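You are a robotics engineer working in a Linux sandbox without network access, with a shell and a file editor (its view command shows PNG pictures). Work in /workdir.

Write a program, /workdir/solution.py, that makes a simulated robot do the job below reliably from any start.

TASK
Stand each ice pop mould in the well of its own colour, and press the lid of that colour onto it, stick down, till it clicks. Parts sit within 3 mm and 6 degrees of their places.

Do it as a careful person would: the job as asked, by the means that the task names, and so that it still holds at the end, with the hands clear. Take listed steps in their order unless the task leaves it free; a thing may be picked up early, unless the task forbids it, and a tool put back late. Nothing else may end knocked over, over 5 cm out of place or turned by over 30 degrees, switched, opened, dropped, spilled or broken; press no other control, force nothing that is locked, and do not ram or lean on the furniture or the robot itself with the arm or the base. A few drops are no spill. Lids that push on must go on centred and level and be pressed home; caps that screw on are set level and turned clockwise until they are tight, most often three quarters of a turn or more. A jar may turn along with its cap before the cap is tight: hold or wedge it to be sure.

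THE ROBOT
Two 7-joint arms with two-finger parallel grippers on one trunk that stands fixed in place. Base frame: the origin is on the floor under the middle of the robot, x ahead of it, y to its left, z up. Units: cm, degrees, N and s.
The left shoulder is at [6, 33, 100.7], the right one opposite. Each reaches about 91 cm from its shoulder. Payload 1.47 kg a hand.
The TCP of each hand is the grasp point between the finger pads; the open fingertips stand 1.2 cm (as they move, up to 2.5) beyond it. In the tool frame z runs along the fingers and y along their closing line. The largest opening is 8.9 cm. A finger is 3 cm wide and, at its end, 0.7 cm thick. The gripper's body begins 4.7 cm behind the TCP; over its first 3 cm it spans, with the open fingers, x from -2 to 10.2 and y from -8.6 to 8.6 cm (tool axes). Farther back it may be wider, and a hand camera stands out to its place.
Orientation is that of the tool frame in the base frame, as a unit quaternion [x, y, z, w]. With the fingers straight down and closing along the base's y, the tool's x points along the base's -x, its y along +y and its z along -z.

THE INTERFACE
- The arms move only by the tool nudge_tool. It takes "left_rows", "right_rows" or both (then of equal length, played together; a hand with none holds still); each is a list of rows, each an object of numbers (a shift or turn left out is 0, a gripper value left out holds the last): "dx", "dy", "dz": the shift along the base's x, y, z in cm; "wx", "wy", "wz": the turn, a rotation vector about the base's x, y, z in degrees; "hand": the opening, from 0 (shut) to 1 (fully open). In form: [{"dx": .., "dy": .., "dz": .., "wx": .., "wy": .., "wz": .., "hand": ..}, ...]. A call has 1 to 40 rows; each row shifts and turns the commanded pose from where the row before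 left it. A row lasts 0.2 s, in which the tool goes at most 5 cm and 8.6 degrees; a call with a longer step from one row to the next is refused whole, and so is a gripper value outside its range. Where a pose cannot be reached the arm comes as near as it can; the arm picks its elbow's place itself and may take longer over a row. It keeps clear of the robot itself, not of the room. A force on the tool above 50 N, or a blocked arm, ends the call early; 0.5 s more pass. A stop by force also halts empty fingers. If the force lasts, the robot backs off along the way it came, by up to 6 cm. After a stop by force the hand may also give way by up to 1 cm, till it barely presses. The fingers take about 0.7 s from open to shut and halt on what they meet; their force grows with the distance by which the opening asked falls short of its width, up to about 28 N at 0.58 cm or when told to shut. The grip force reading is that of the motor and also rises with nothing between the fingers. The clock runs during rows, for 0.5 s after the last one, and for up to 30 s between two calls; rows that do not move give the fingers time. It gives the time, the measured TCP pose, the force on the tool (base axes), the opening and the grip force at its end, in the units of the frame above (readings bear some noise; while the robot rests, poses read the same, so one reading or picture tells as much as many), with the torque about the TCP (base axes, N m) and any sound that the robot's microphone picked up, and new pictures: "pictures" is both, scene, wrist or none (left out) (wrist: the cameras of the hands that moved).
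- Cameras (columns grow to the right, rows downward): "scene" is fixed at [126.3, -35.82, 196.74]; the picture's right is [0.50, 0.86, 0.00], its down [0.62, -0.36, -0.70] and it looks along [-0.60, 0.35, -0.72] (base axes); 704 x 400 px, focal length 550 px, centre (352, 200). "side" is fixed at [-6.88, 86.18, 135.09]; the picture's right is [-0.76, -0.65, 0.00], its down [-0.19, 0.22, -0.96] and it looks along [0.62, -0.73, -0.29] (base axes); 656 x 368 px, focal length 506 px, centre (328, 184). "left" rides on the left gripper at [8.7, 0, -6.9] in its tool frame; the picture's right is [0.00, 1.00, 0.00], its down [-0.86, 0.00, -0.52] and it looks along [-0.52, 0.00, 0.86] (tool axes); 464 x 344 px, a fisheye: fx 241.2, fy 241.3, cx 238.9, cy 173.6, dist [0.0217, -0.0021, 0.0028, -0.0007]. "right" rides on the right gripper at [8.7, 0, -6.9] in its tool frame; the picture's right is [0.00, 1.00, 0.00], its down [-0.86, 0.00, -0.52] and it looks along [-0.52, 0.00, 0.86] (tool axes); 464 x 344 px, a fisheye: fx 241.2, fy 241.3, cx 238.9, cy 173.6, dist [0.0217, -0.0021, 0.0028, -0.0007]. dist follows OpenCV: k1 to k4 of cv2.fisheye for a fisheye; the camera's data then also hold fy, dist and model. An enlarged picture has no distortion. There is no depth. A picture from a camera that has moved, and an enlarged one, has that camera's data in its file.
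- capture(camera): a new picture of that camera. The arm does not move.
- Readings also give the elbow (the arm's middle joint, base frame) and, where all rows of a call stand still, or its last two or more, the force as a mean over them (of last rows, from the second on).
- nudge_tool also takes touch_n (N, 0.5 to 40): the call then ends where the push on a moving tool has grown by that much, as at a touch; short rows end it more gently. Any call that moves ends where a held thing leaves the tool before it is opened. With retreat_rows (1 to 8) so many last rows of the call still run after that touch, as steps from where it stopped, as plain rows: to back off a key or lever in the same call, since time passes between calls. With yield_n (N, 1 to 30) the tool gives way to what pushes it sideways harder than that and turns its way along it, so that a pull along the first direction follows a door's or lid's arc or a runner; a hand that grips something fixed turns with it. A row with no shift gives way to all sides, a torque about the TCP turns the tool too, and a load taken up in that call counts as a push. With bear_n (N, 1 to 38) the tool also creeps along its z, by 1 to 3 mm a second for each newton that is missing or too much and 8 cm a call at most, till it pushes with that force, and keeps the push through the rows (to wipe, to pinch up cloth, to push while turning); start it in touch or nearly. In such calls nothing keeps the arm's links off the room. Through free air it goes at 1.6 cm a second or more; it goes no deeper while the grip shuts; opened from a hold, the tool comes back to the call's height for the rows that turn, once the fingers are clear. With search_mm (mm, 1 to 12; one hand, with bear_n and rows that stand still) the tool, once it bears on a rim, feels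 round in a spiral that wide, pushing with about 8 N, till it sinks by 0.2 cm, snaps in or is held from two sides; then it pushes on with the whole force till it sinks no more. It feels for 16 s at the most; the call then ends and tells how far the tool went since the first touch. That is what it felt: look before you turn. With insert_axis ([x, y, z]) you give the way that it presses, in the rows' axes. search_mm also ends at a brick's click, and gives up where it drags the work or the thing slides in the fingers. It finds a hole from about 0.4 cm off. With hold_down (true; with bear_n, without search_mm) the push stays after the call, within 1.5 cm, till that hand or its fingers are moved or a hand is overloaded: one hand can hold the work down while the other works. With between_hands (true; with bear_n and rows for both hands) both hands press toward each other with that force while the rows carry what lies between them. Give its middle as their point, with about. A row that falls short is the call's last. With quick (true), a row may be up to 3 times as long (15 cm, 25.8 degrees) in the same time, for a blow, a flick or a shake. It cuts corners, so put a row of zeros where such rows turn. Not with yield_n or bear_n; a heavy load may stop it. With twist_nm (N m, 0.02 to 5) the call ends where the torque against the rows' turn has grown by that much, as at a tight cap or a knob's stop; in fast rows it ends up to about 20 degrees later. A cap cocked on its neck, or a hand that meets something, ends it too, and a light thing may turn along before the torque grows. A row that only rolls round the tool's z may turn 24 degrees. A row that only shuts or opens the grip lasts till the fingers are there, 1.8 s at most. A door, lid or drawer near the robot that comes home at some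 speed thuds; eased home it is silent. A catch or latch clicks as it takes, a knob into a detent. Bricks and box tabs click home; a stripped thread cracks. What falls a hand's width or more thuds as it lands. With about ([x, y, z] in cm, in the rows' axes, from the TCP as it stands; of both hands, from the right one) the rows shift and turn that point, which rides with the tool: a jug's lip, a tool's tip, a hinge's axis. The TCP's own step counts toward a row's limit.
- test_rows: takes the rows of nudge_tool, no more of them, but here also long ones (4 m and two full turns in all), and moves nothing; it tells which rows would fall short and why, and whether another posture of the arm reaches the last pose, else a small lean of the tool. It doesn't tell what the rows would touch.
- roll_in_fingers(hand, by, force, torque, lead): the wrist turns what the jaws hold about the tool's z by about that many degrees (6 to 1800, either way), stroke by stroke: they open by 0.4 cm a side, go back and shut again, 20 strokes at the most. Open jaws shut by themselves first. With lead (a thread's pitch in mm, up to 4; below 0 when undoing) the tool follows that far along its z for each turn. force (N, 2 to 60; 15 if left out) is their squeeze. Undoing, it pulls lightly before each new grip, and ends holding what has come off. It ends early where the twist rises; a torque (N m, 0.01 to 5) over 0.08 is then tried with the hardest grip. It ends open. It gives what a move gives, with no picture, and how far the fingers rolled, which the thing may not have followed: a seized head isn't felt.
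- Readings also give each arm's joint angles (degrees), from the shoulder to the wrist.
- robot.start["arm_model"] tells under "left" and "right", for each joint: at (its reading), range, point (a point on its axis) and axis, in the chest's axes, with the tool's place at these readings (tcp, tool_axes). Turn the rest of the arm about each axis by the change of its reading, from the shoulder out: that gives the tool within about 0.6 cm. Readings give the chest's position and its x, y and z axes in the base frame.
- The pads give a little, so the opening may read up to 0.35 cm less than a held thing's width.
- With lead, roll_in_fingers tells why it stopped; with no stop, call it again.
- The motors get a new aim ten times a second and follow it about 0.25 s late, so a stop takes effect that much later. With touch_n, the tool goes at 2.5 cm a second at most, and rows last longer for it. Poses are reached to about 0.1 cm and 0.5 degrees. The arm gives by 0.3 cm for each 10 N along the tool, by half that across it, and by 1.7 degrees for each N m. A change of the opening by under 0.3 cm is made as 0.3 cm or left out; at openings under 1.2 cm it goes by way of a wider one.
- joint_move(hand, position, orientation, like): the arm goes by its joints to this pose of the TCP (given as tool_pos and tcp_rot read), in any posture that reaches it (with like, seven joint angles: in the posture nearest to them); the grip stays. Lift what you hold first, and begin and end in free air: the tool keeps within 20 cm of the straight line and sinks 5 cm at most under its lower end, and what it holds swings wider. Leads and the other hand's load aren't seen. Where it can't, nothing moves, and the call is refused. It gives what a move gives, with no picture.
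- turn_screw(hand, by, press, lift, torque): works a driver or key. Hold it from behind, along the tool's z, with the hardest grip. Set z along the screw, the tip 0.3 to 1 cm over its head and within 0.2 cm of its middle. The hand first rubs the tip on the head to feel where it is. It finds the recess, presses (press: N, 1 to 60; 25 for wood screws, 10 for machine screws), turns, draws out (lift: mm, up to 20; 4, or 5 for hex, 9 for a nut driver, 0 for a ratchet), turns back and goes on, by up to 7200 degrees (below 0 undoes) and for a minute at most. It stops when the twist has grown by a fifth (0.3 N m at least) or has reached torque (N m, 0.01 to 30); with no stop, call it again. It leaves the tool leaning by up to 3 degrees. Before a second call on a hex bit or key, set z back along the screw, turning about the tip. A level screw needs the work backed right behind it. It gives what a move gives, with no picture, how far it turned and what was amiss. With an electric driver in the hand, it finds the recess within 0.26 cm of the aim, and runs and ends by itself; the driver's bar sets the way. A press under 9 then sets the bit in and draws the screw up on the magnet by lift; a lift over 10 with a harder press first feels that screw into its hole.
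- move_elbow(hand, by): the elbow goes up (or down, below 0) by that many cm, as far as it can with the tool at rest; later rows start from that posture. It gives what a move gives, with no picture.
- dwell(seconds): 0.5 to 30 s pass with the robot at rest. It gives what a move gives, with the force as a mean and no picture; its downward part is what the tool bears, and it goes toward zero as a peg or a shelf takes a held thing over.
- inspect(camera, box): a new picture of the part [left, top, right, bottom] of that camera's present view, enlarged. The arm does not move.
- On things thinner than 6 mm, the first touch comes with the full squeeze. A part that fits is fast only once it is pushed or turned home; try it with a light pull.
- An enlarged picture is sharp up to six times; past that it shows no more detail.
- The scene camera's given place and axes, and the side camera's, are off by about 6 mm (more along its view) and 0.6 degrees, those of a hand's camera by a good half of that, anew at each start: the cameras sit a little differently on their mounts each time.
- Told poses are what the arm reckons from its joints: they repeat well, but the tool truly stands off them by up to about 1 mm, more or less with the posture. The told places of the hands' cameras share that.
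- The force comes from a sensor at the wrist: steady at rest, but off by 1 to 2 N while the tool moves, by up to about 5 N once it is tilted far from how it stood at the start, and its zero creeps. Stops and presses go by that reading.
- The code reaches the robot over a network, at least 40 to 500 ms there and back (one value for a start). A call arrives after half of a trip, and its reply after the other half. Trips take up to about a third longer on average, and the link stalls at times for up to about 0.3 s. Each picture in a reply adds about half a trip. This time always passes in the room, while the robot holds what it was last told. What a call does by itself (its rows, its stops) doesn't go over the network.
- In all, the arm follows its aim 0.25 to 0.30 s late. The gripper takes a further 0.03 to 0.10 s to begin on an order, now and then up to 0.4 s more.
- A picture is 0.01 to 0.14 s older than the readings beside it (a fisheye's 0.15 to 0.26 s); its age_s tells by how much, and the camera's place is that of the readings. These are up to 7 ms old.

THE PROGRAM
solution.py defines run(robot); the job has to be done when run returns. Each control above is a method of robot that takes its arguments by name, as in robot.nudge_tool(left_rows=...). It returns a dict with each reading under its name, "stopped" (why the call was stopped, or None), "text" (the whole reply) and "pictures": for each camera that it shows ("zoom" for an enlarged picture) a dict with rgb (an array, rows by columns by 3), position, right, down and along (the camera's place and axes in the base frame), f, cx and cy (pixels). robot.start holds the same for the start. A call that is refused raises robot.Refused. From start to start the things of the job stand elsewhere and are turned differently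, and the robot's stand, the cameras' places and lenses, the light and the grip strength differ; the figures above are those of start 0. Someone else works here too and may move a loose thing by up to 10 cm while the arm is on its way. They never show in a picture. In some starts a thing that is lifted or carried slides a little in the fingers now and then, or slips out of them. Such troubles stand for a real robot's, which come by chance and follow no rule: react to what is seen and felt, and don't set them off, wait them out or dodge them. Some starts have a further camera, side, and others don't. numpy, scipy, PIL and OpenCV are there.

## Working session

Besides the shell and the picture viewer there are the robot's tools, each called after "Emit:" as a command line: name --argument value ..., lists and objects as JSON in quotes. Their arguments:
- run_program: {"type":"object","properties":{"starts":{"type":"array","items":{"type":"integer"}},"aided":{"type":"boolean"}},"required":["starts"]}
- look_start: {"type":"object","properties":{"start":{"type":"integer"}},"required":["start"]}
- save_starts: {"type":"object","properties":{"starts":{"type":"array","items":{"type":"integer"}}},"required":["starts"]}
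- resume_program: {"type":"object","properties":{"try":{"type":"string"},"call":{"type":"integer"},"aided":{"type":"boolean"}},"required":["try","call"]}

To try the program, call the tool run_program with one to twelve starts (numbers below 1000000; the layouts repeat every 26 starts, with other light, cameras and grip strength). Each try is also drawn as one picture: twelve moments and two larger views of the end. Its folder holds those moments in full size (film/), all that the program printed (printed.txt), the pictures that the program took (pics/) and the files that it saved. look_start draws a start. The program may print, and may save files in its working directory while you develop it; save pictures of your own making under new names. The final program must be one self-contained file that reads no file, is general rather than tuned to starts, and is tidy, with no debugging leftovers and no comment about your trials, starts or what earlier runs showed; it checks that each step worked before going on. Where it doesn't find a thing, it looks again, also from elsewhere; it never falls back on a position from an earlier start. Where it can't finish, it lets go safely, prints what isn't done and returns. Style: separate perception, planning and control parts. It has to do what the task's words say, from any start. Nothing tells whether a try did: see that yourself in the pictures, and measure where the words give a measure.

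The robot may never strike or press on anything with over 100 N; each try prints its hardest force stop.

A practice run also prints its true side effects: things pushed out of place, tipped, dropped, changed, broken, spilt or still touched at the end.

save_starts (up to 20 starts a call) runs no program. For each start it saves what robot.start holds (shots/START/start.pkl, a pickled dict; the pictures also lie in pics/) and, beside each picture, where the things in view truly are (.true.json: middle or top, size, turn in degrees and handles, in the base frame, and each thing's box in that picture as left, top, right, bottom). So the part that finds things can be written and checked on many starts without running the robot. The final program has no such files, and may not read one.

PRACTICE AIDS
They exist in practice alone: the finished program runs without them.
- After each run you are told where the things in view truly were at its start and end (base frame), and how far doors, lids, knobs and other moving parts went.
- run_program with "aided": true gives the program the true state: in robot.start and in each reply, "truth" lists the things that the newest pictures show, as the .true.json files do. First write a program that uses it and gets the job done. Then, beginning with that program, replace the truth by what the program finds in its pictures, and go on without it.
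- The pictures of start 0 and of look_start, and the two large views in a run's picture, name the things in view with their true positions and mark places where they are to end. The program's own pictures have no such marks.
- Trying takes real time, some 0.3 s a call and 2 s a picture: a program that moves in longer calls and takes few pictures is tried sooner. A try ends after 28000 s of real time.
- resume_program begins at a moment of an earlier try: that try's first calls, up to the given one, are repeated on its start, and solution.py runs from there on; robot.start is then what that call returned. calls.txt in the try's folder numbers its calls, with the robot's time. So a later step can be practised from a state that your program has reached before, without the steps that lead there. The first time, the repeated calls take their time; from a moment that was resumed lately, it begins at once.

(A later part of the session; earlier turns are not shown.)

```bash
cd /workdir; cat src/a_geometry.py src/b_views.py
```

```text
"""Stand five ice pop moulds in their wells and press their lids on.

The lids stand on their handles, so each is taken by its stick with one hand and
passed to the other, which holds the handle and brings it stick down.

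Units are cm, degrees and N. Poses are 4 x 4 matrices in the robot's base frame.
"""
import contextlib
import copy
import itertools
import re
import time
from collections import Counter, namedtuple

import cv2
import numpy as np
from scipy.spatial.transform import Rotation


# =============================================================================
# Geometry
# =============================================================================

def shift(x=0.0, y=0.0, z=0.0):
    pose = np.eye(4)
    pose[:3, 3] = x, y, z
    return pose


def turn(x=0.0, y=0.0, z=0.0):
    """Pose turned by a rotation vector."""
    pose = np.eye(4)
    pose[:3, :3] = cv2.Rodrigues(np.radians([x, y, z]))[0]
    return pose


def nudged(pose, step):
    """The pose shifted by step[:3] and turned by step[3:], in its own axes."""
    return pose @ shift(*step[:3]) @ turn(*step[3:])


def inverse(pose):
    result = np.eye(4)
    result[:3, :3] = pose[:3, :3].T
    result[:3, 3] = -pose[:3, :3].T @ pose[:3, 3]
    return result


def apply(pose, points):
    return np.asarray(points, float) @ pose[:3, :3].T + pose[:3, 3]


def step_between(start, end):
    """Shift and rotation vector from one pose to another, in the base's axes."""
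    rotation = Rotation.from_matrix(end[:3, :3] @ start[:3, :3].T)
    return np.r_[end[:3, 3] - start[:3, 3], rotation.as_rotvec(degrees=True)]


def stepped(pose, step):
    """The pose shifted by step[:3] and turned by step[3:], in the base's axes."""
    result = turn(*step[3:]) @ pose
    result[:3, 3] = pose[:3, 3] + step[:3]
    return result


def gap_between(start, end):
    """Distance and angle between two poses."""
    step = step_between(start, end)
    return np.linalg.norm(step[:3]), np.linalg.norm(step[3:])


def heading(pose):
    return np.degrees(np.arctan2(pose[1, 0], pose[0, 0]))


def wrapped(angle, period=360.0):
    return (angle + period / 2) % period - period / 2


def unit(vectors):
    return vectors / np.maximum(np.linalg.norm(vectors, axis=-1, keepdims=True), 1e-9)


class Solid:
    """Convex body between two rounded rectangles (half length, half width, radius, z).

    `mouth` is the outline of an opening in its upper face.
    """
    ANGLES = np.concatenate([np.linspace(0, 90, 7) + 90 * k for k in range(4)])
    COUNT = len(ANGLES)

    def __init__(self, lower, upper, mouth=None):
        self.lower, self.upper = self.ring(*lower), self.ring(*upper)
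        self.mouth = None if mouth is None else self.ring(*mouth, upper[3])
        self.corners = np.r_[self.lower, self.upper]
        self.centre = self.corners.mean(0)
        self.radius = np.linalg.norm(self.corners - self.centre, axis=1).max()
        around = np.roll(self.lower + self.upper, -1, 0) - self.lower - self.upper
        sides = unit(np.cross(around, self.upper - self.lower))
        self.normals = np.r_[sides, [[0, 0, -1], [0, 0, 1]]]
        self.offsets = np.r_[(sides * self.lower).sum(1), -lower[3], upper[3]]

    @classmethod
    def ring(cls, length, width, radius, z):
        angles = np.radians(cls.ANGLES)
        x = np.repeat([1, -1, -1, 1], cls.COUNT // 4) * (length - radius)
        y = np.repeat([1, 1, -1, -1], cls.COUNT // 4) * (width - radius)
        return np.c_[x + radius * np.cos(angles), y + radius * np.sin(angles), np.full(cls.COUNT, z)]

    def hides(self, points, eye, margin=0.0):
        """Whether the body, grown by the margin, stands between the points and the eye."""
        outside = points @ self.normals.T - self.offsets - margin
        rate = (eye - points) @ self.normals.T
        crossing = -outside / np.where(np.abs(rate) < 1e-9, 1e-9, rate)
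        enters = np.where(rate < 0, crossing, -np.inf).max(1)
        leaves = np.where(rate >= 0, crossing, np.inf).min(1)
        return np.maximum(enters, 0.002) < np.minimum(leaves, 1.0)

    def edges(self, eye):
        """Segments (start, end, kind) that show from the eye."""
        facing = self.normals @ eye > self.offsets
        sides, bottom, top = facing[:-2], facing[-2], facing[-1]
        lower_next, upper_next = np.roll(self.lower, -1, 0), np.roll(self.upper, -1, 0)
        groups = [(self.lower, lower_next, sides != bottom, OUTLINE),
                  (self.upper, upper_next, sides != top, OUTLINE),
                  (lower_next, upper_next, sides != np.roll(sides, -1), OUTLINE)]
        if self.mouth is not None and top:
            groups += [(self.upper, upper_next, sides, RIM),
                       (self.mouth, np.roll(self.mouth, -1, 0), np.ones_like(sides), MOUTH)]
        if bottom:
            groups.append((self.lower, lower_next, sides, CREASE))
        return (np.concatenate([start[shown] for start, _, shown, _ in groups]),
                np.concatenate([end[shown] for _, end, shown, _ in groups]),
                np.concatenate([np.full(shown.sum(), kind) for _, _, shown, kind in groups]))


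# Kinds of edges: against the background, outer and inner edge of a rim, between two faces.
OUTLINE, RIM, MOUTH, CREASE = range(4)


def prism(length, width, radius, bottom, top, mouth=None):
    return Solid((length, width, radius, bottom), (length, width, radius, top), mouth)


# =============================================================================
# The parts. Each has x along its length and z from its closed to its open end.
# =============================================================================

COLOURS = ("pink", "blue", "green", "yellow", "red")  # as the wells follow each other
TABLE_HEIGHT = 90.0
PLATE_HEIGHT, WELL_HEIGHT, WELL_PITCH = 1.03, 4.16, 4.4
MOULD_HEIGHT = 8.43
HANDLE_WIDTH, STICK_WIDTH, CAP_BACK, CAP_LIP, LID_HEIGHT = 2.18, 0.44, 3.17, 4.2, 9.68
LID_TOUCH, LID_HOME = 3.7, 3.52  # the mould's rim along the lid's z, loosely on and clicked home

SHAPES = {
    "well": [prism(2.49, 1.6, 1.4, PLATE_HEIGHT, WELL_HEIGHT, (2.245, 1.355, 1.16))],
    "mould": [Solid((2.0, 1.1, 0.89, 0.0), (2.295, 1.39, 1.19, MOULD_HEIGHT), (2.01, 1.11, 0.91))],
    "lid": [prism(2.645, 1.745, 1.56, CAP_BACK, CAP_LIP, (2.445, 1.55, 1.37)),
            prism(0.69, STICK_WIDTH / 2, 0.19, LID_HOME, LID_HEIGHT),
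            prism(1.6, 0.79, 0.69, 0.4, CAP_BACK),
            prism(1.895, HANDLE_WIDTH / 2, 0.98, 0.0, 0.4)],
}


class Piece:
    """A coloured part at a pose within a body; a body is a list of pieces."""

    def __init__(self, kind, colour, pose=np.eye(4)):
        self.kind, self.colour, self.pose = kind, colour, pose
        self.solids, self.part = SHAPES[kind], (kind, colour)

    def moved(self, pose):
        return Piece(self.kind, self.colour, pose @ self.pose)

    def corners(self):
        return apply(self.pose, np.concatenate([solid.corners for solid in self.solids]))

    def middle(self):
        corners = self.corners()
        return (corners.min(0) + corners.max(0)) / 2


def placed(body, pose):
    return [piece.moved(pose) for piece in body]


def solids_of(pieces):
    return [(solid, piece.pose) for piece in pieces for solid in piece.solids]


def well_pose(colour):
    """Pose of a well in the rack's frame."""
    return shift(y=(COLOURS.index(colour) - 2) * WELL_PITCH)


def resting(kind, tilt, spin=0.0):
    """Pose of a part, tipped over by the tilt, that rests on z = 0 with its middle over the origin."""
    piece = Piece(kind, None, turn(x=tilt) @ turn(z=spin))
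    return shift(*-piece.middle()[:2], -piece.corners()[:, 2].min()) @ piece.pose


WELLS = [Piece("well", colour, well_pose(colour)) for colour in COLOURS]
PLATE = prism(3.6, 11.6, 0.3, 0.0, PLATE_HEIGHT)
PARTS = list(itertools.product(("mould", "lid"), COLOURS))
# How the parts come to rest on the table; standing is the first.
RESTS = {"mould": [resting("mould", *way) for way in ((0,), (88,), (88, 90), (180,))],
         "lid": [resting("lid", *way) for way in ((0,), (78,), (105,), (77, 90), (110, 90))]}


# =============================================================================
# The hand, in the tool's frame
# =============================================================================

HANDS = ("left", "right")
FULL_OPENING = 8.9
CAMERA = shift(8.7, 0, -6.93) @ turn(y=-31.17) @ turn(z=90)
FINGER_BOXES = 4  # so many of the hand's boxes are the fingers


def finger_reach(opening):
    """How far the fingertips stand beyond the TCP."""
    return 2.45 - 0.09 * (opening / 2 - 0.7) ** 2


def hand_boxes(opening):
    """Boxes (lower corner, upper corner) that hold the hand."""
    y, tip = opening / 2, finger_reach(opening)
    one_side = [((-1.5, y, tip - 4.45), (1.5, y + 0.7, tip)),
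                ((-0.8, y, tip - 6.7), (0.8, y + 1.35, tip - 0.35)),
                ((-1.3, y + 0.3, -6.0), (1.3, y + 2.7, tip - 3.7)),
                ((-1.0, y + 2.7, -8.0), (1.0, min(y + 4.75, 8.6), tip - 4.6))]
    boxes = []
    for low, high in one_side:
        boxes += [(low, high), ((low[0], -high[1], low[2]), (high[0], -low[1], high[2]))]
    return np.array(boxes + [((-2.2, -5.1, -8.0), (2.2, 5.1, -4.7)),     # palm
                             ((-3.9, -5.1, -15.0), (3.9, 5.1, -8.0)),    # body
                             ((-6.0, -1.8, -13.0), (-3.0, 1.8, -7.5)),   # box on its back
                             ((3.5, -0.6, -12.0), (8.0, 0.6, -8.0)),     # camera stalk
                             ((7.2, -1.5, -9.7), (11.2, 1.5, -5.7)),     # camera
                             ((-5.0, -5.0, -30.0), (5.0, 5.0, -15.0))])  # wrist


def hand_screens(tool, opening):
    """The fingers, their links and the palm as (solid, pose), to tell what they hide."""
    screens = []
    for low, high in hand_boxes(opening)[:2 * FINGER_BOXES + 1]:
        (x, y, _), (length, width, _) = (low + high) / 2, (high - low) / 2
        screens.append((prism(length, width, 0.05, low[2], high[2]), tool @ shift(x, y)))
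    return screens


# =============================================================================
# Perception: pictures
# =============================================================================

WOOD, PALE, UNKNOWN = 5, 6, 7  # labels of pixels that have none of the parts' colours


def label_colours(rgb):
    """For each pixel the index of its part colour, or WOOD, PALE or UNKNOWN (dark)."""
    smooth = cv2.GaussianBlur(rgb.astype(np.float32) / 255, (0, 0), 0.7)
    hue, strength, value = cv2.split(cv2.cvtColor(smooth, cv2.COLOR_RGB2HSV))
    hue = np.where(hue > 290, hue - 360, hue)
    red = (hue > -4) & (hue < 16) & (strength > 0.55)
    tests = [(hue < 9) & (hue > -45) & (strength > 0.2) & ~red,
             (hue > 195) & (hue < 255) & (strength > 0.27),
             (hue > 66) & (hue < 160) & (strength > 0.3),
             (hue > 33) & (hue < 62) & (strength > np.clip(0.62 - (hue - 36) * 0.016, 0.42, 0.68)),
             red]
    labels = np.where((strength > 0.22) & (hue > 9) & (hue < 48), WOOD, PALE).astype(np.uint8)
    labels[value < 0.22] = UNKNOWN
    for index, test in enumerate(tests):
        labels[test & (value > 0.13)] = index
    return labels


def camera_pose(picture):
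    axes = np.array([picture["right"], picture["down"], picture["along"]], float).T
    pose = shift(*picture["position"])
    pose[:3, :3] = Rotation.from_matrix(axes).as_matrix()
    return pose


class View:
    """A picture with its camera.

    `mount` corrects the camera's told pose; `screens` are parts of the robot in its way.
    """

    def __init__(self, picture, mount=np.eye(4), screens=()):
        self.rgb = np.asarray(picture["rgb"])
        self.size = np.array(self.rgb.shape[1::-1])
        self.told = camera_pose(picture)
        self.pose = self.told @ mount
        self.focal = np.array([picture["f"], picture.get("fy", picture["f"])], float)
        self.centre = np.array([picture["cx"], picture["cy"]], float) - 0.5
        self.fisheye = picture["dist"] if picture.get("model") == "fisheye" else None
        self.labels = label_colours(self.rgb)
        self.smooth = cv2.GaussianBlur(self.rgb.astype(np.float32), (0, 0), 0.8)
        self.screens = list(screens)

    @property
    def eye(self):
        return self.pose[:3, 3]

    def project(self, points, pose=None):
        local = apply(inverse(self.pose if pose is None else pose), points)
        if self.fisheye is None:
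            flat = local[..., :2] / np.maximum(local[..., 2:], 0.1)
        else:
            radius = np.maximum(np.linalg.norm(local[..., :2], axis=-1, keepdims=True), 1e-9)
            angle = np.arctan2(radius, local[..., 2:])
            bend = 1 + sum(k * angle ** (2 * n + 2) for n, k in enumerate(self.fisheye))
            flat = local[..., :2] / radius * angle * bend
        return flat * self.focal + self.centre

    def contains(self, pixels, border=0.0):
        return ((pixels >= border) & (pixels <= self.size - 1 - border)).all(-1)

    def pixels_per_cm(self, points):
        return self.focal[0] / np.linalg.norm(points - self.eye, axis=-1)

    def outlines(self, solids):
        """The convex outline of each (solid, pose), in eighths of a pixel."""
        pixels = self.project(np.array([apply(pose, solid.corners) for solid, pose in solids]))
        return [cv2.convexHull(corners) for corners in np.round(8 * np.clip(pixels, -4000, 4000)).astype(np.int32)]

    def silhouette(self, solids, grow=0):
        """Mask of the pixels that the (solid, pose) cover."""
        mask = np.zeros(self.labels.shape, np.uint8)
        for outline in self.outlines(solids) if solids else ():
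            cv2.fillConvexPoly(mask, outline, 1, shift=3)
        return cv2.dilate(mask, np.ones((2 * grow + 1, 2 * grow + 1), np.uint8)) > 0


# =============================================================================
# Perception: finding a body by its silhouette
# =============================================================================

Match = namedtuple("Match", "score share pose")


class Search:
    """Finds bodies in some views; the pixels of the `known` pieces count for nothing."""
    CELL = 0.5
    XS, YS, ZS = np.arange(32, 92, CELL), np.arange(-62, 56, CELL), np.arange(0.5, 13, 1.0)

    def __init__(self, views, known=()):
        self.views = views
        self.labels, self.cells = [], {}
        for view in views:
            coloured = (view.labels < WOOD).astype(np.uint8)
            blurred = cv2.dilate(coloured, cv2.getStructuringElement(cv2.MORPH_CROSS, (3, 3))) > coloured
            self.labels.append(np.where(view.silhouette(view.screens) | blurred, UNKNOWN, view.labels))
        self.explain(known)

    def explain(self, pieces):
        for view, labels in zip(self.views, self.labels):
            for piece in pieces:
                grow = min(int(0.25 * view.pixels_per_cm(piece.pose[:3, 3])), 20)
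                covered = view.silhouette(solids_of([piece]), grow)
                labels[covered & (self.votes(piece)[labels] > 0)] = UNKNOWN

    def branch(self):
        """A copy that can be told of pieces without changing this search."""
        branch = copy.copy(self)
        branch.labels = [labels.copy() for labels in self.labels]
        return branch

    @staticmethod
    def votes(piece):
        """What each label says for the piece being there."""
        votes = np.array([-0.25] * len(COLOURS) + [-1.0, -0.05 if piece.kind == "well" else -0.6, -0.03])
        votes[COLOURS.index(piece.colour)] = 1.0
        if piece.colour == "red":
            votes[COLOURS.index("pink")] = 0.5  # its gloss looks pink
        return votes.astype(np.float32)

    def cover(self, pieces):
        """Area (cm2) that speaks for the pieces less that against them, and their seen area."""
        score = area = 0.0
        for view, labels in zip(self.views, self.labels):
            for piece in pieces:
                outlines = view.outlines(solids_of([piece]))
                corners = np.concatenate(outlines)[:, 0] // 8
                low, high = np.maximum(corners.min(0), 0), np.minimum(corners.max(0) + 2, view.size)
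                if (high <= low).any():
                    continue
                mask = np.zeros((high - low)[::-1], np.uint8)
                for outline in outlines:
                    cv2.fillConvexPoly(mask, outline - 8 * low.astype(np.int32), 1, shift=3)
                counts = np.bincount(labels[low[1]:high[1], low[0]:high[0]][mask > 0], minlength=UNKNOWN + 1)
                scale = view.pixels_per_cm(piece.pose[:3, 3]) ** -2
                score += scale * counts @ self.votes(piece)
                area += scale * counts[:UNKNOWN].sum()
        return score, area

    def polish(self, body, pose, steps):
        """Take the given steps, and ever smaller ones, while the silhouette fits better."""
        best = self.cover(placed(body, pose))[0]
        for size in (1.0, 0.5, 0.2):
            for _ in range(10):
                before = best
                for step in size * np.r_[steps, -steps]:
                    trial = nudged(pose, step)
                    score = self.cover(placed(body, trial))[0]
                    if score > best:
                        best, pose = score, trial
                if best == before:
                    break
        return pose

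    def candidates(self, body, table, headings, count):
        """The best poses on a grid over the table, judged by points within the body."""
        if table not in self.cells:
            grid = np.stack(np.meshgrid(table + self.ZS, self.XS, self.YS, indexing="ij"), -1)[..., [1, 2, 0]]
            pixels = [np.round(view.project(grid)) for view in self.views]
            seen = [view.contains(at) for view, at in zip(self.views, pixels)]
            self.cells[table] = [(inside, at[inside].astype(int).T) for inside, at in zip(seen, pixels)]
        scores = np.zeros((len(headings), len(self.XS), len(self.YS)), np.float32)
        for piece in body:
            field = np.zeros((len(self.ZS), len(self.XS), len(self.YS)), np.float32)
            for labels, (seen, (u, v)) in zip(self.labels, self.cells[table]):
                field[seen] += self.votes(piece)[labels[v, u]]
            points = apply(piece.pose, np.concatenate(
                [solid.centre + share * (solid.corners[3::7] - solid.centre)
                 for solid in piece.solids for share in (0.4, 0.85)]))
            for score, angle in zip(scores, headings):
                for x, y, z in apply(turn(z=angle), points):
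                    layer = field[int(np.clip(z, 0, len(self.ZS) - 1))]
                    score += np.roll(layer, (-round(x / self.CELL), -round(y / self.CELL)), (0, 1))
        poses = []
        for _ in range(count):
            k, i, j = np.unravel_index(scores.argmax(), scores.shape)
            if scores[k, i, j] <= 0:
                break
            poses.append(shift(self.XS[i], self.YS[j], table) @ turn(z=headings[k]))
            scores[:, max(i - 6, 0):i + 7, max(j - 6, 0):j + 7] = 0
        return poses

    def match(self, body, pose):
        score, area = self.cover(placed(body, pose))
        return Match(score, score / max(area, 6.0), pose)

    def matches(self, body, table, rest=np.eye(4), sweep=180):
        """Matches of the body, resting as `rest`, at the likeliest places on the table."""
        resting = placed(body, rest)
        span = max(np.linalg.norm(piece.corners()[:, :2], axis=1).max() for piece in resting)
        steps = np.diag([0.6, 0.6, 0, 0, 0, np.degrees(0.6 / span)])[[0, 1, 5]]
        for pose in self.candidates(resting, table, np.arange(0, sweep, 12.0), 4):
            pose = self.polish(resting, pose, steps[:2])
            turned = [pose @ turn(z=angle) for angle in np.arange(0, sweep, 20)]
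            pose = self.polish(resting, max(turned, key=lambda trial: self.match(resting, trial).score), steps)
            yield self.match(body, pose @ rest)
```

```bash
cd /workdir; cat src/c_fit.py
```

```text
# =============================================================================
# Perception: measuring a pose from edges
# =============================================================================

def hidden(points, eye, solids, margin):
    """Which of the points the (solid, pose) hide from the eye."""
    result = np.zeros(len(points), bool)
    middle = points.mean(0)
    sight, spread = unit(middle - eye), np.linalg.norm(points - middle, axis=1).max()
    for solid, pose in solids:
        if np.linalg.norm(np.cross(apply(pose, solid.centre) - eye, sight)) < spread + solid.radius + margin:
            local = inverse(pose)
            result |= solid.hides(apply(local, points), apply(local, eye), margin)
    return result


def edge_points(view, piece, scene):
    """Points on the piece's edges that the view should show, their kinds and outward normals."""
    kin = view.silhouette(solids_of([other for other in scene if other.colour == piece.colour]))
    found = []
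    for solid in piece.solids:
        eye = apply(inverse(piece.pose), view.eye)
        start, end, kinds = solid.edges(eye)
        lengths = np.linalg.norm(np.cross(end - start, unit(start - eye)), axis=1)  # as they look from the eye
        marks = np.arange(0.01, lengths.sum(), 0.13 * solid.upper[:, 1].max() ** 0.6)
        index = np.searchsorted(np.cumsum(lengths), marks)
        back = (np.cumsum(lengths)[index] - marks) / lengths[index]
        local, kinds = end[index] - back[:, None] * (end - start)[index], kinds[index]
        points = apply(piece.pose, local)
        pixels = view.project(points)
        tangents = unit(view.project(apply(piece.pose, local + 0.01 * unit(end - start)[index])) - pixels)
        normals = tangents[:, ::-1] * [1, -1]
        middles = np.where(kinds[:, None] == OUTLINE, solid.centre, solid.upper.mean(0))
        normals *= np.where(((pixels - view.project(apply(piece.pose, middles))) * normals).sum(1) < 0, -1, 1)[:, None]
        beyond = pixels + normals * np.maximum(0.12 * view.pixels_per_cm(points), 2.0)[:, None]
        others = [(other, pose) for other, pose in solids_of(scene) if not (other is solid and pose is piece.pose)]
        keep = (view.contains(pixels, 4) & view.contains(beyond)
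                & ~hidden(points, view.eye, others, 0.03) & ~hidden(points, view.eye, view.screens, 0.1))
        if piece.kind == "well":
            keep &= local[:, 2] > WELL_HEIGHT - 0.8  # lower down the wall mirrors the white plate
        u, v = np.round(beyond[keep]).astype(int).T
        kinds = np.where((kinds[keep] == OUTLINE) & kin[v, u], CREASE, kinds[keep])
        found.append((points[keep], kinds, normals[keep]))
    return [np.concatenate(column) for column in zip(*found)]


def profiles(image, pixels, normals, offsets):
    """The image along each normal, averaged a little along the edge."""
    total = 0.0
    for across in (-1.5, 0.0, 1.5):
        at = (pixels + across * normals[:, ::-1] * [1, -1])[:, None] + normals[:, None] * offsets[:, None]
        at = at.astype(np.float32)
        total = total + cv2.remap(image, at[..., 0], at[..., 1], cv2.INTER_LINEAR, borderMode=cv2.BORDER_REPLICATE)
    return total / 3


def match_edges(view, piece, scene, reach):
    """Edge points of the piece, with their normals and the pixels where the picture has them.

    Only matched points are returned; the last value is the number that were looked for.
    """
    points, kinds, normals = edge_points(view, piece, scene)
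    if reach > 0.2:  # from afar only the signed edges are safe
        points, normals, kinds = (column[kinds != CREASE] for column in (points, normals, kinds))
    if not len(points):
        return points, normals, normals, 0
    pixels, scale = view.project(points), view.pixels_per_cm(points.mean(0))
    span, lag = max(int(reach * scale), 2), int(np.clip(0.08 * scale, 2, 5))
    offsets = np.arange(-span - lag - 3, span + lag + 4.0)
    member = (view.labels == COLOURS.index(piece.colour)).astype(np.float32)
    colours = profiles(view.smooth, pixels, normals, offsets)
    inside = profiles(member, pixels, normals, offsets)
    light = np.log(colours.max(2) + 20)

    def falls(values):
        sums = np.cumsum(values, 1)
        middle = np.arange(lag + 3, len(offsets) - lag - 3)
        return (sums[:, middle - 1] - sums[:, middle - lag - 1] - sums[:, middle + lag] + sums[:, middle]) / lag

    glow = falls(inside * np.clip(colours.max(2) / 110, 0, 1))
    shade = falls(light) * inside[:, lag + 3:-lag - 3]
    plain = np.linalg.norm(falls(np.log(colours + 20)), axis=2)
    coloured = inside[:, :lag + 3].mean(1, keepdims=True)
    glossy = (coloured < 0.5) & (coloured.mean() > 0.3)  # where gloss hides the colour, any contrast will do
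    outline = np.maximum(glow * np.minimum(4 * plain, 1), 0.6 * np.minimum(plain, 1) * glossy)
    strength = np.choose(kinds[:, None], [outline, 2 * shade + glow, -2 * shade - glow, 1.5 * np.abs(shade)])
    near = offsets[lag + 3:-lag - 3]
    best = (strength * np.exp(-0.5 * (near / span) ** 2)).argmax(1)
    rows = np.arange(len(points))
    matched = strength[rows, best] > 0.2

    best = best + lag + 3
    contrast = unit(colours[rows, best + lag] - colours[rows, best - lag])
    window = best[:, None] + np.arange(-3, 4)
    slope = ((colours[rows[:, None], window + 1] - colours[rows[:, None], window - 1]) * contrast[:, None]).sum(2)
    weight = np.maximum(slope - 0.5 * slope.max(1, keepdims=True), 0) + 1e-9
    offset = (weight * offsets[window]).sum(1) / weight.sum(1)
    targets = pixels + normals * offset[:, None]
    return points[matched], normals[matched], targets[matched], len(points)


def fit_edges(views, body, others, poses_of, spread, reaches):
    """Find the parameters at which the body's edges lie on those of the pictures.

    `poses_of(parameters)` gives the body's pose and each camera's; `spread` is how far each
    parameter is expected to lie from zero. Returns the parameters and, for each view, the
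    share of the edges that fit and their number.
    """
    spread = np.asarray(spread, float)
    values = np.zeros(len(spread))
    for reach in reaches:
        pose, cameras = poses_of(values)
        pieces, matches = placed(body, pose), []
        for view, camera in zip(views, cameras):
            view.pose = camera
            found = [match_edges(view, piece, pieces + list(others), reach) for piece in pieces]
            points, normals, targets = (np.concatenate([entry[k] for entry in found]) for k in range(3))
            matches.append((apply(inverse(pose), points), normals / view.pixels_per_cm(points)[:, None],
                            targets, sum(entry[3] for entry in found)))

        def misses(trial):
            body_pose, camera_poses = poses_of(trial)
            return [((view.project(apply(body_pose, points), camera) - targets) * normals).sum(1)
                    for view, camera, (points, normals, targets, _) in zip(views, camera_poses, matches)]

        for tolerance in (reach, reach / 2.5, reach / 5):
            miss = np.concatenate(misses(values))
            jacobian = np.array([np.concatenate(misses(values + step)) - miss for step in np.diag(spread * 1e-3)]) * 1e3
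            weights = 1 / (1 + (miss / tolerance) ** 2) ** 2 / max(0.06, reach / 3) ** 2
            normal = (jacobian * weights) @ jacobian.T + np.eye(len(values))
            values = values - spread * np.linalg.solve(normal, (jacobian * weights) @ miss + values / spread)
    counts = [np.exp(-0.5 * (miss / 0.04) ** 2).sum() for miss in misses(values)]
    return values, [(count / max(match[3], 1), count) for count, match in zip(counts, matches)]


REACHES = (0.6, 0.5, 0.35, 0.25, 0.18, 0.14, 0.12, 0.1)


def measure(views, body, pose, spread, others=(), reaches=REACHES):
    """The body's pose near the given one, and the share of its edges that fit (0 if few show)."""
    cameras = [view.pose for view in views]
    values, fits = fit_edges(views, body, others, lambda step: (nudged(pose, step), cameras), spread, reaches)
    return nudged(pose, values), max(share if count >= 25 else 0.0 for share, count in fits)


def calibrate(views, rack, others):
    """A hand camera's mount and the rack's pose, from views of the rack from several sides."""
    def poses_of(values):
        return nudged(rack, values[:6]), [nudged(view.told, values[6:]) for view in views]

    spread = [1.0, 1.0, 0.3, 0.1, 0.1, 4.0] + [0.35] * 3 + [0.4] * 3
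    values, fits = fit_edges(views, WELLS, others, poses_of, spread, (0.9, 0.7) + REACHES)
    return nudged(np.eye(4), values[6:]), nudged(rack, values[:6]), min(share for share, _ in fits)
```

```bash
cd /workdir; cat src/d_scene.py
```

```text
# =============================================================================
# Perception: where everything is
# =============================================================================

FOUND = 0.45  # the least share of a silhouette that has to fit
# Shares of edges that have to fit: of the rack or a held part, of a free part, and to leave no doubt.
MEASURED, CLEAR, SURE = 0.4, 0.5, 0.7
RACK_SPREAD = [0.4, 0.4, 0.03, 0.02, 0.02, 1.0]
LOAD_SPREAD = [0.5, 0.1, 0.5, 1.5, 8, 2.5]  # a held part moves mostly in the plane of the pads
UNTURNED_SPREAD = [0.5, 0.05, 0.5, 0.2, 0.2, 1.0]


def refine(view, body, pose, spread, others):
    """Measure a body that may be well off the given pose, if need be starting from all sides of it."""
    first = measure([view], body, pose, spread, others)
    if first[1] > SURE:
        return first
    steps = np.diag(spread)[np.array(spread) > [0.3] * 3 + [3] * 3]
    best = max((measure([view], body, nudged(pose, step), spread, others) for step in np.r_[steps, -steps]),
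               key=lambda fit: fit[1])
    if max(best[1], first[1]) < CLEAR:
        afar = measure([view], body, Search([view], others).polish(body, pose, steps / 2), spread, others)
        best = max(best, afar, key=lambda fit: fit[1])
    return measure([view], body, best[0], spread, others) if best[1] > first[1] + 0.04 else first


class Scene:
    """What is known of the table: the rack, the parts in place in it and the loose parts."""

    def __init__(self):
        self.rack = None
        self.seated = set()
        self.loose = {}
        self.zone = None  # outline of the area where the job's things stood, free of other things

    @property
    def table(self):
        return TABLE_HEIGHT if self.rack is None else self.rack[2, 3]

    @staticmethod
    def in_rack(part):
        """The part at its place, in the rack's frame."""
        kind, colour = part
        pose = well_pose(colour) @ shift(z=PLATE_HEIGHT)
        return Piece(kind, colour, pose if kind == "mould" else pose @ shift(z=MOULD_HEIGHT + LID_HOME) @ turn(x=180))

    def seat(self, part):
        return self.in_rack(part).moved(self.rack)

    def rack_body(self):
        return WELLS + [self.in_rack(part) for part in PARTS if part in self.seated]

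    def rack_corners(self):
        return np.concatenate([well.corners() for well in placed(WELLS, self.rack)])

    def pieces(self, but=()):
        known = [] if self.rack is None else placed(self.rack_body(), self.rack)
        return [piece for piece in known + list(self.loose.values()) if piece.part not in but]

    def find_rack(self, views):
        """Look for the rack all over the table; returns whether it was found."""
        search, body = Search(views), self.rack_body()
        score, share, pose = max(search.matches(body, self.table, sweep=360), key=lambda match: match.score,
                                 default=Match(0.0, 0.0, None))
        if share < FOUND / 3:  # from above, the wells show mostly their white floors
            return False
        if self.rack is None or search.match(body, self.rack).score < 0.8 * score:
            self.rack = pose
        return True

    def forget(self, part):
        self.seated.discard(part)
        self.loose.pop(part, None)

    def best_match(self, search, part):
        """The score and pose that fit a part best: where it was, at its place or anywhere on the table."""
        body = [Piece(*part)]
        known = [self.seat(part)] + ([self.loose[part]] if part in self.loose else [])
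        options = [(1.05, search.match(body, piece.pose)) for piece in known]
        for index, rest in enumerate(RESTS[part[0]]):
            weight, sweep = (0.9, 360) if index else (1.0, 180)  # parts are likelier to stand
            options += [(weight, match) for match in search.matches(body, self.table, rest, sweep)]
        options = [(weight * match.score, match.pose) for weight, match in options if match.share > FOUND]
        if part in self.loose and search.cover(known[1:])[1] < 6:
            options.append((20.0, known[1].pose))  # out of sight, it is taken to be where it was
        return max(options, key=lambda option: option[0], default=(0.0, None))

    def find_parts(self, views, wanted):
        """Look for the wanted parts anew; returns those that aren't found."""
        search = Search(views, self.pieces(but=wanted))
        for colour in COLOURS:
            # A mould and its lid look much alike, so each in turn gets the first choice.
            outcomes = []
            for order in itertools.permutations(part for part in wanted if part[1] == colour):
                branch, total, found = search.branch(), 0.0, []
                for part in order:
                    score, pose = self.best_match(branch, part)
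                    if pose is not None:
                        total += score
                        found.append(Piece(*part, pose))
                        branch.explain(found[-1:])
                outcomes.append((total, branch, found))
            _, search, found = max(outcomes, key=lambda outcome: outcome[0])
            for part in order:
                self.forget(part)
            for piece in found:
                if piece.kind == "mould" and gap_between(piece.pose, self.seat(piece.part).pose)[0] < 0.01:
                    self.seated.add(piece.part)
                else:
                    self.loose[piece.part] = piece  # a lid counts as loose till it is heard to click
        return [part for part in wanted if part not in self.seated and part not in self.loose]

    def mark_zone(self):
        corners = np.concatenate([piece.corners() for piece in self.pieces()])
        self.zone = cv2.convexHull(corners[:, :2].astype(np.float32))

    def within_zone(self, point):
        """How far the point lies within the zone; below zero outside of it."""
        return cv2.pointPolygonTest(self.zone, (float(point[0]), float(point[1])), True)

    def gone(self, view):
        """The loose parts in whose place the view shows bare table."""
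        covered, result = view.silhouette(view.screens, 2), []
        for part, piece in self.loose.items():
            if view.contains(view.project(piece.corners())).all():
                labels = view.labels[view.silhouette(solids_of([piece])) & ~covered]
                if (len(labels) > 60 and (labels == WOOD).mean() > 0.6
                        and (labels == COLOURS.index(piece.colour)).mean() < 0.12):
                    result.append(part)
        return result

    def measure_loose(self, view, part):
        """Correct a loose part's pose; returns whether it was seen."""
        piece = self.loose[part]
        frame = shift(*piece.middle())
        standing = piece.pose[2, 2] > 0.99
        spread = [1.0, 1.0, 0.1, 0.3, 0.3, 15] if standing else [1.0, 1.0, 0.25, 8, 8, 15]
        body = [piece.moved(inverse(frame))]
        frame, share = refine(view, body, frame, spread, self.pieces(but=[part]))
        if share > CLEAR:
            self.loose[part] = body[0].moved(frame)
        return share > CLEAR

    def measure_rack(self, view, others):
        """Correct the rack's pose; returns whether it was seen."""
        body = [piece for piece in self.rack_body() if piece.kind != "lid"]
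        others = others + self.pieces(but=[piece.part for piece in body])
        pose, share = refine(view, body, self.rack, RACK_SPREAD, others)
        if share > MEASURED:
            self.rack = pose
        return share > MEASURED

    def measure_seated(self, view, part, others):
        """The pose of a part that is in its place, or None."""
        piece = self.seat(part)
        frame = self.seat(("mould", piece.colour)).pose @ shift(z=MOULD_HEIGHT)
        body = [piece.moved(inverse(frame))]
        found, share = refine(view, body, frame, [0.4, 0.4, 0.08, 1.0, 1.0, 3], others + self.pieces(but=[part]))
        if share < CLEAR:
            return None
        if gap_between(frame, found)[0] > 0.8:  # more than the play in a well: the rack has moved
            self.rack = shift(*(found - frame)[:2, 3]) @ self.rack
        return found @ body[0].pose


def measure_load(view, tool, load, others):
    """The piece in the fingers, in the tool's frame, or None if it isn't seen there."""
    pose, share = refine(view, [load], tool, LOAD_SPREAD, others)
    unturned, unturned_share = measure([view], [load], tool, UNTURNED_SPREAD, others)
    if unturned_share > share - 0.06:  # a turn is believed only where it shows
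        pose = unturned
    return load.moved(inverse(tool) @ pose) if share > MEASURED else None


def has_slid(view, tool, load, others):
    """Whether the piece fits the view clearly better somewhere else in the fingers."""
    here = measure([view], [load], tool, [0.01] * 3 + [0.05] * 3, others, REACHES[-2:])[1]
    pose, share = refine(view, [load], tool, LOAD_SPREAD, others)
    return share > here + 0.2 and np.abs(load.moved(pose).corners() - load.moved(tool).corners()).max() > 0.3


def find_load(view, tool, load, others):
    """Roughly where a piece is that has swung or slid far in the fingers, in the tool's frame."""
    search = Search([view], others)
    pose = max((tool @ turn(y=angle) for angle in range(-120, 121, 10)),
               key=lambda trial: search.cover([load.moved(trial)])[0])
    return load.moved(inverse(tool) @ search.polish([load], pose, np.diag(LOAD_SPREAD)[[0, 2, 4]]))
```

```bash
cd /workdir; cat src/e_arm.py src/f_room.py src/h_hand.py
```

```text
# =============================================================================
# Planning: the arms' kinematics
# =============================================================================

class Arm:
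    """Kinematics of one arm, for many postures at a time."""
    STIFFNESS = np.array([1500, 1500, 1000, 1000, 1000, 800, 800])  # of the joints, N m a radian
    TOOL_GIVE = np.diag([0.015, 0.015, 0.03])                       # cm for each N, in the tool's axes

    def __init__(self, start, side):
        model = start["arm_model"][side]
        chest = shift(*start["chest position"])
        chest[:3, :3] = np.array(start["chest axes"]).T
        self.rest, self.limits = np.array(model["at"]), np.array(model["range"])
        self.points, self.axes = apply(chest, model["point"]), unit(np.array(model["axis"]) @ chest[:3, :3].T)
        self.tool = shift(*apply(chest, model["tcp"]))
        self.tool[:3, :3] = Rotation.from_matrix(chest[:3, :3] @ np.array(model["tool_axes"]).T).as_matrix()
        self.shoulder = self.points[0]
        posture = np.array([-22.0, -12, 0, 88, 0, 100, 0])
        self.parked = self.forward(posture)[0][0], posture

    def may_reach(self, pose):
        return np.linalg.norm(pose[:3, 3] - 25 * pose[:3, 2] - self.shoulder) < 74

    def forward(self, joints):
        """Tool poses of the postures, and a point on each joint's axis and its direction."""
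        joints = np.atleast_2d(joints)
        poses, points, axes = np.tile(np.eye(4), (len(joints), 1, 1)), [], []
        for point, axis, angles in zip(self.points, self.axes, np.radians(joints - self.rest).T):
            points.append(poses[:, :3, :3] @ point + poses[:, :3, 3])
            axes.append(poses[:, :3, :3] @ axis)
            cross, angles = np.cross(np.eye(3), axis), angles[:, None, None]
            link = np.tile(np.eye(4), (len(joints), 1, 1))
            link[:, :3, :3] += np.sin(angles) * cross + (1 - np.cos(angles)) * (cross @ cross)
            link[:, :3, 3] = point - link[:, :3, :3] @ point
            poses = poses @ link
        return poses @ self.tool, np.stack(points, 1), np.stack(axes, 1)

    def give(self, joints):
        """The step (cm, degrees) by which the tool gives way, as a matrix on the force."""
        (tool,), (points,), (axes,) = self.forward(joints)
        levers = np.cross(axes, tool[:3, 3] - points)
        bends = levers / 100 / self.STIFFNESS[:, None]
        return np.r_[levers.T @ bends + tool[:3, :3] @ self.TOOL_GIVE @ tool[:3, :3].T, np.degrees(axes.T @ bends)]

    def sweep(self, start, end):
        """Tool poses on the joints' way from one posture to another."""
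        count = int(np.abs((end - start) * [1, 1, 1, 1, 0.5, 0.5, 0.2]).max() / 1.5) + 2
        return self.forward(np.linspace(start, end, count))[0]

    def solve(self, poses, leeway=0.0):
        """Postures with the elbow straight up that reach the poses, and their strain."""
        poses = np.reshape(poses, (-1, 4, 4))
        wrist = poses[:, :3, 3] - 25 * poses[:, :3, 2] - self.shoulder
        joints = np.tile([0.0, 15, 0, 80, 0, 80, 0], (len(poses), 1))
        joints[:, 0] = np.degrees(np.arctan2(wrist[:, 1], wrist[:, 0])) * np.sign(self.axes[0, 2])
        for tries in range(28):
            tools, points, axes = self.forward(joints)
            twist = Rotation.from_matrix(poses[:, :3, :3] @ tools[:, :3, :3].transpose(0, 2, 1)).as_rotvec()
            roll = (twist * axes[:, 6]).sum(1)
            error = np.c_[(poses[:, :3, 3] - tools[:, :3, 3]) / 30, twist]
            jacobian = np.concatenate([np.cross(axes, tools[:, None, :3, 3] - points) / 30, axes], 2)
            jacobian[:, 2] = 0
            normal = jacobian.transpose(0, 2, 1) @ jacobian + 1e-3 * np.eye(6)
            step = (jacobian @ np.linalg.solve(normal, error[..., None]))[..., 0]
            step *= np.minimum(1, 0.35 / np.maximum(np.abs(step[:, :6]).max(1, keepdims=True), 1e-9))
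            step[np.abs(roll) > 0.8] = np.eye(7)[6] * roll[np.abs(roll) > 0.8, None]
            joints += np.degrees(step)
            joints[:, 3] = np.clip(joints[:, 3], 30, 175)
            if ((np.abs(step).max(1) < 1e-4) | (joints[:, 3] == 30) & (tries > 12)).all():
                break
        joints[:, 6] = wrapped(joints[:, 6])
        return joints, np.where(np.linalg.norm(error, axis=1) < 2e-3, self.strain(joints, leeway), np.inf)

    def strain(self, joints, leeway):
        """0 for an easy posture; more near a limit, the other shoulder, a stretched elbow or a straight wrist."""
        to_limit = np.minimum(joints - self.limits[:, 0], self.limits[:, 1] - joints).min(1)
        slack = np.stack([(to_limit - 10) / 30, (joints[:, 3] - 42) / 25, (joints[:, 5] - 15) / 25,
                          (135 - np.abs(joints[:, 4])) / 30, (joints[:, 1] + 50) / 30, (68 - joints[:, 0]) / 15])
        return np.where(slack.min(0) < -leeway, np.inf, (np.maximum(1 - slack, 0) ** 2).sum(0))


# =============================================================================
# Planning: keeping clear
# =============================================================================

def surface_points(solids, spacing=0.5):
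    """Points spread over the solids' surfaces."""
    points = []
    for solid in solids:
        lower, upper = (np.r_[ring, ring[:1]] for ring in (solid.lower, solid.upper))
        around = np.r_[0, np.cumsum(np.linalg.norm(np.diff(upper, axis=0), axis=1))]
        marks = np.arange(0, around[-1], spacing)
        lower, upper = (np.stack([np.interp(marks, around, axis) for axis in ring.T], 1) for ring in (lower, upper))
        shares = np.linspace(0, 1, int((upper[0, 2] - lower[0, 2]) / spacing) + 2)
        points += [lower + share * (upper - lower) for share in shares]
        points += [(ring + ring.mean(0)) / 2 for ring in (lower, upper)]
    return np.concatenate(points)


SURFACES = {kind: surface_points(solids) for kind, solids in SHAPES.items()}
BOUNDS = {kind: np.array([(solid.corners.min(0), solid.corners.max(0)) for solid in solids])
          for kind, solids in SHAPES.items()}
PLATE_SURFACE = surface_points([PLATE])
BOX_CORNERS = np.array(list(itertools.product((0, 1), repeat=3)))


def corners_of(boxes):
    return boxes[:, BOX_CORNERS, [0, 1, 2]].reshape(-1, 3)


def hand_points(tool, opening):
    """Points spread over a hand's surface."""
    points = []
    for low, high in hand_boxes(opening):
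        grid = np.stack(np.meshgrid(*[np.linspace(a, b, int((b - a) / 1.2) + 2) for a, b in zip(low, high)]), -1)
        points.append(grid[((grid == low) | (grid == high)).any(-1)])
    return apply(tool, np.concatenate(points))


def distance_to_points(boxes, pose, points, limit=3.0):
    """Least distance of the posed boxes from the points (below zero: they overlap), up to the limit."""
    local = (points - pose[:3, 3]) @ pose[:3, :3]
    local = local[((local > boxes[:, 0].min(0) - limit) & (local < boxes[:, 1].max(0) + limit)).all(1), None]
    return np.maximum(boxes[:, 0] - local, local - boxes[:, 1]).max(2).min(initial=limit)


class Obstacles:
    """The table, the known parts and the unknown things that stand beyond them."""
    CLUTTER_HEIGHT = 11.5

    def __init__(self, scene, but=(), extra=np.zeros((0, 3))):
        self.table = scene.table
        self.far_edge = 0.0 if scene.zone is None else scene.zone[:, 0, 0].max() + 2.0
        points = [apply(piece.pose, SURFACES[piece.kind]) for piece in scene.pieces(but)]
        if scene.rack is not None and ("rack", None) not in but:
            points.append(apply(scene.rack, PLATE_SURFACE))
        self.points = np.concatenate(points + [extra])

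    def ceiling(self, pose):
        """The height above which nothing stands near the pose."""
        near = np.linalg.norm(self.points[:, :2] - pose[:2, 3], axis=1) < 14
        return self.points[near & (self.points[:, 2] < self.table + 15), 2].max(initial=self.table + 10)

    def hand_clearance(self, tools, opening):
        boxes = hand_boxes(opening)
        lowest = (np.array(tools)[:, 2] @ np.c_[corners_of(boxes), np.ones(8 * len(boxes))].T).min()
        return min([lowest - self.table] + [distance_to_points(boxes, tool, self.points) for tool in tools])

    def load_clearance(self, tools, load):
        return min(distance_to_points(BOUNDS[load.kind], tool @ load.pose, self.points) for tool in tools)

    def intrusion(self, tools, opening, load=None):
        """How far the hand or its load reaches in among the unknown things."""
        corners = corners_of(hand_boxes(opening))
        corners = corners if load is None else np.r_[corners, load.corners()]
        points = np.concatenate([apply(tool, corners) for tool in tools])
        return max(np.minimum(points[:, 0] - self.far_edge, 2 * (self.table + self.CLUTTER_HEIGHT - points[:, 2])).max(), 0)

    def passage(self, tools, opening, load=None):
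        """Least clearance of a hand and its load that pass through free air."""
        clearance = self.hand_clearance(tools, opening)
        if load is not None:
            lowest = min(load.moved(tool).corners()[:, 2].min() for tool in tools)
            clearance = min(clearance, self.load_clearance(tools, load), lowest - self.table)
        return clearance


# =============================================================================
# Control: one hand
# =============================================================================

class Setback(Exception):
    """A step did not work out; the job looks at the table again and goes on from there."""


class Hand:
    """Moves one hand and keeps track of its pose and of what it holds."""

    def __init__(self, robot, side):
        self.robot, self.side = robot, side
        self.arm = Arm(robot.start, side)
        self.lens = View(robot.start["pictures"][side])
        self.mount = None     # correction of the camera's told pose, once it is calibrated
        self.load = None      # the held piece, in the tool's frame
        self.held_width = 0.0
        self.way_out = []     # poses by which the hand leaves its present work
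        self.clicked = False  # whether a click was heard since the fingers last shut
        self.read(robot.start)
        self.pose = self.measured

    def read(self, reply):
        self.joints, self.force, self.torque, self.opening, position, rotation = (
            np.array(reply[f"{self.side}_{name}"], float)[()]
            for name in ("joint angles", "wrist_force", "wrist_torque", "opening", "tool_pos", "tcp_rot"))
        self.measured = shift(*position)
        self.measured[:3, :3] = Rotation.from_quat(rotation).as_matrix()
        self.settled = False

    def carried(self):
        """The held piece in the base frame, as a list."""
        return [] if self.load is None else [self.load.moved(self.pose)]

    # ---- moving ----

    def command(self, target, control, **arguments):
        """Call a control that is to end at the target pose; returns whether it was stopped early."""
        reply = control(**arguments)
        self.read(reply)
        self.pose = self.measured if reply["stopped"] else target
        self.clicked |= bool(re.search("heard:.*(snap|click)", reply["text"]))
        if self.load is not None and self.opening < 0.45 * self.held_width:
            lost, self.load, self.pose = self.load, None, self.measured
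            raise Setback(f"the {lost.colour} {lost.kind} slipped out of the {self.side} hand")
        return bool(reply["stopped"])

    def glide(self, poses, pace=2.5, opening=None, **options):
        """Go straight from pose to pose at that many cm a row, and set the fingers on the way."""
        rows = []
        for start, end in zip([self.pose] + poses, poses):
            step = step_between(start, end)
            count = int(max(np.linalg.norm(step[:3]) / pace, np.linalg.norm(step[3:]) / 5)) + 1
            rows += [dict(zip(("dx", "dy", "dz", "wx", "wy", "wz"), map(float, step / count)))] * count
        if opening is not None:
            rows[0] = dict(rows[0], hand=float(min(opening / FULL_OPENING, 1.0)))
        return any(self.command(poses[-1], self.robot.nudge_tool, **{f"{self.side}_rows": rows[k:k + 40]}, **options)
                   for k in range(0, len(rows), 40))

    def expect(self, target):
        distance, angle = gap_between(self.measured, target)
        if distance > 0.8 or angle > 3:
            self.pose = self.measured
            raise Setback(f"the {self.side} hand stopped {distance:.1f} cm and {angle:.0f} degrees short")

    def move(self, poses, opening=None):
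        self.glide(poses, opening=opening)
        self.expect(poses[-1])

    def travel(self, stops):
        """Go by the joints from stop to stop."""
        for pose, posture in stops:
            try:
                self.command(pose, self.robot.joint_move, hand=self.side, position=pose[:3, 3].tolist(),
                             orientation=Rotation.from_matrix(pose[:3, :3]).as_quat().tolist(), like=posture.tolist())
            except self.robot.Refused:
                self.glide(list(self.arm.sweep(self.joints, posture)[1:-1]) + [pose], pace=4.0)
            self.expect(pose)

    def back_out(self):
        way, self.way_out = self.way_out, []
        if way:
            self.move(way)

    # ---- touching ----

    def glide_true(self, target, pace, **options):
        """Go to the target, making up first for what the arm stands off its aim."""
        aim, self.pose = self.pose, self.measured
        return self.glide([aim, target], pace, **options)

    def feel(self, target):
        """Go straight toward the target till something is in the way; returns how much of the way is left."""
        for _ in range(3):
            start = self.pose
            if not self.glide_true(target, 0.5, touch_n=3.0):
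                self.expect(target)
                return 0.0
            left = gap_between(self.pose, target)[0]
            if left < 0.9 or gap_between(start, self.pose)[0] < 0.25:
                break
        return left

    def set_on(self, target, push):
        """Go to the target and so much further that the tool would push on it with that force."""
        self.glide_true(stepped(target, self.arm.give(self.joints) @ push), 0.4)

    def contact(self, point, zero):
        """Where, seen from the point, the load is pushed; `zero` is the force and torque without a push."""
        force, torque = self.force - zero[0], 100 * (self.torque - zero[1])
        return np.cross(force, torque - np.cross(point - self.measured[:3, 3], force)) / (force @ force + 1)

    def press_till_click(self, axis, zero):
        """Push along the axis, harder step by step and never sideways, then ease off."""
        for push in (15, 25, 34, 42):
            step = self.arm.give(self.joints) @ (push * axis + self.force - zero[0])
            if self.glide([stepped(self.pose, step)], 0.5) or self.clicked:
                break
        self.glide([self.measured], 1.0)

    # ---- the fingers ----

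    def set_fingers(self, opening):
        rows = [{"hand": float(min(opening / FULL_OPENING, 1.0))}]
        self.command(self.pose, self.robot.nudge_tool, **{f"{self.side}_rows": rows})

    def open(self, opening):
        self.load = None
        if abs(self.opening - min(opening, FULL_OPENING)) > 0.3:
            self.set_fingers(opening)

    def grip(self, load, width):
        """Shut the fingers on the load; they open again if they don't meet its width."""
        self.set_fingers(0.0)
        if not max(width - 0.5, 0.5 * width) < self.opening < width + 0.45:
            met = self.opening
            self.open(width + PICK_PLAY)
            raise Setback(f"the fingers shut to {met:.1f} cm on the {load.colour} {load.kind}")
        self.load, self.held_width, self.clicked = load, self.opening, False

    # ---- the camera ----

    def look(self, points=None, screens=()):
        """A view from the hand's camera: all of it, or enlarged around the points."""
        if not self.settled:
            time.sleep(0.4)
            self.settled = True
        mount = np.eye(4) if self.mount is None else self.mount
        if points is None:
            picture = self.robot.capture(camera=self.side)["pictures"][self.side]
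        else:
            pixels = self.lens.project(points, self.pose @ CAMERA @ mount)
            half = np.clip(0.55 * np.ptp(pixels, axis=0).max() + 14, 40, self.lens.size.min() // 2 - 1)
            middle = np.clip((pixels.min(0) + pixels.max(0)) / 2, half, self.lens.size - half)
            corner, size = (middle - half).astype(int), int(2 * half)
            box = [*corner.tolist(), *(corner + size).tolist()]
            picture = self.robot.inspect(camera=self.side, box=box)["pictures"]["zoom"]
        self.pose = camera_pose(picture) @ inverse(CAMERA)
        return View(picture, mount, hand_screens(self.pose, self.opening) + list(screens))
```

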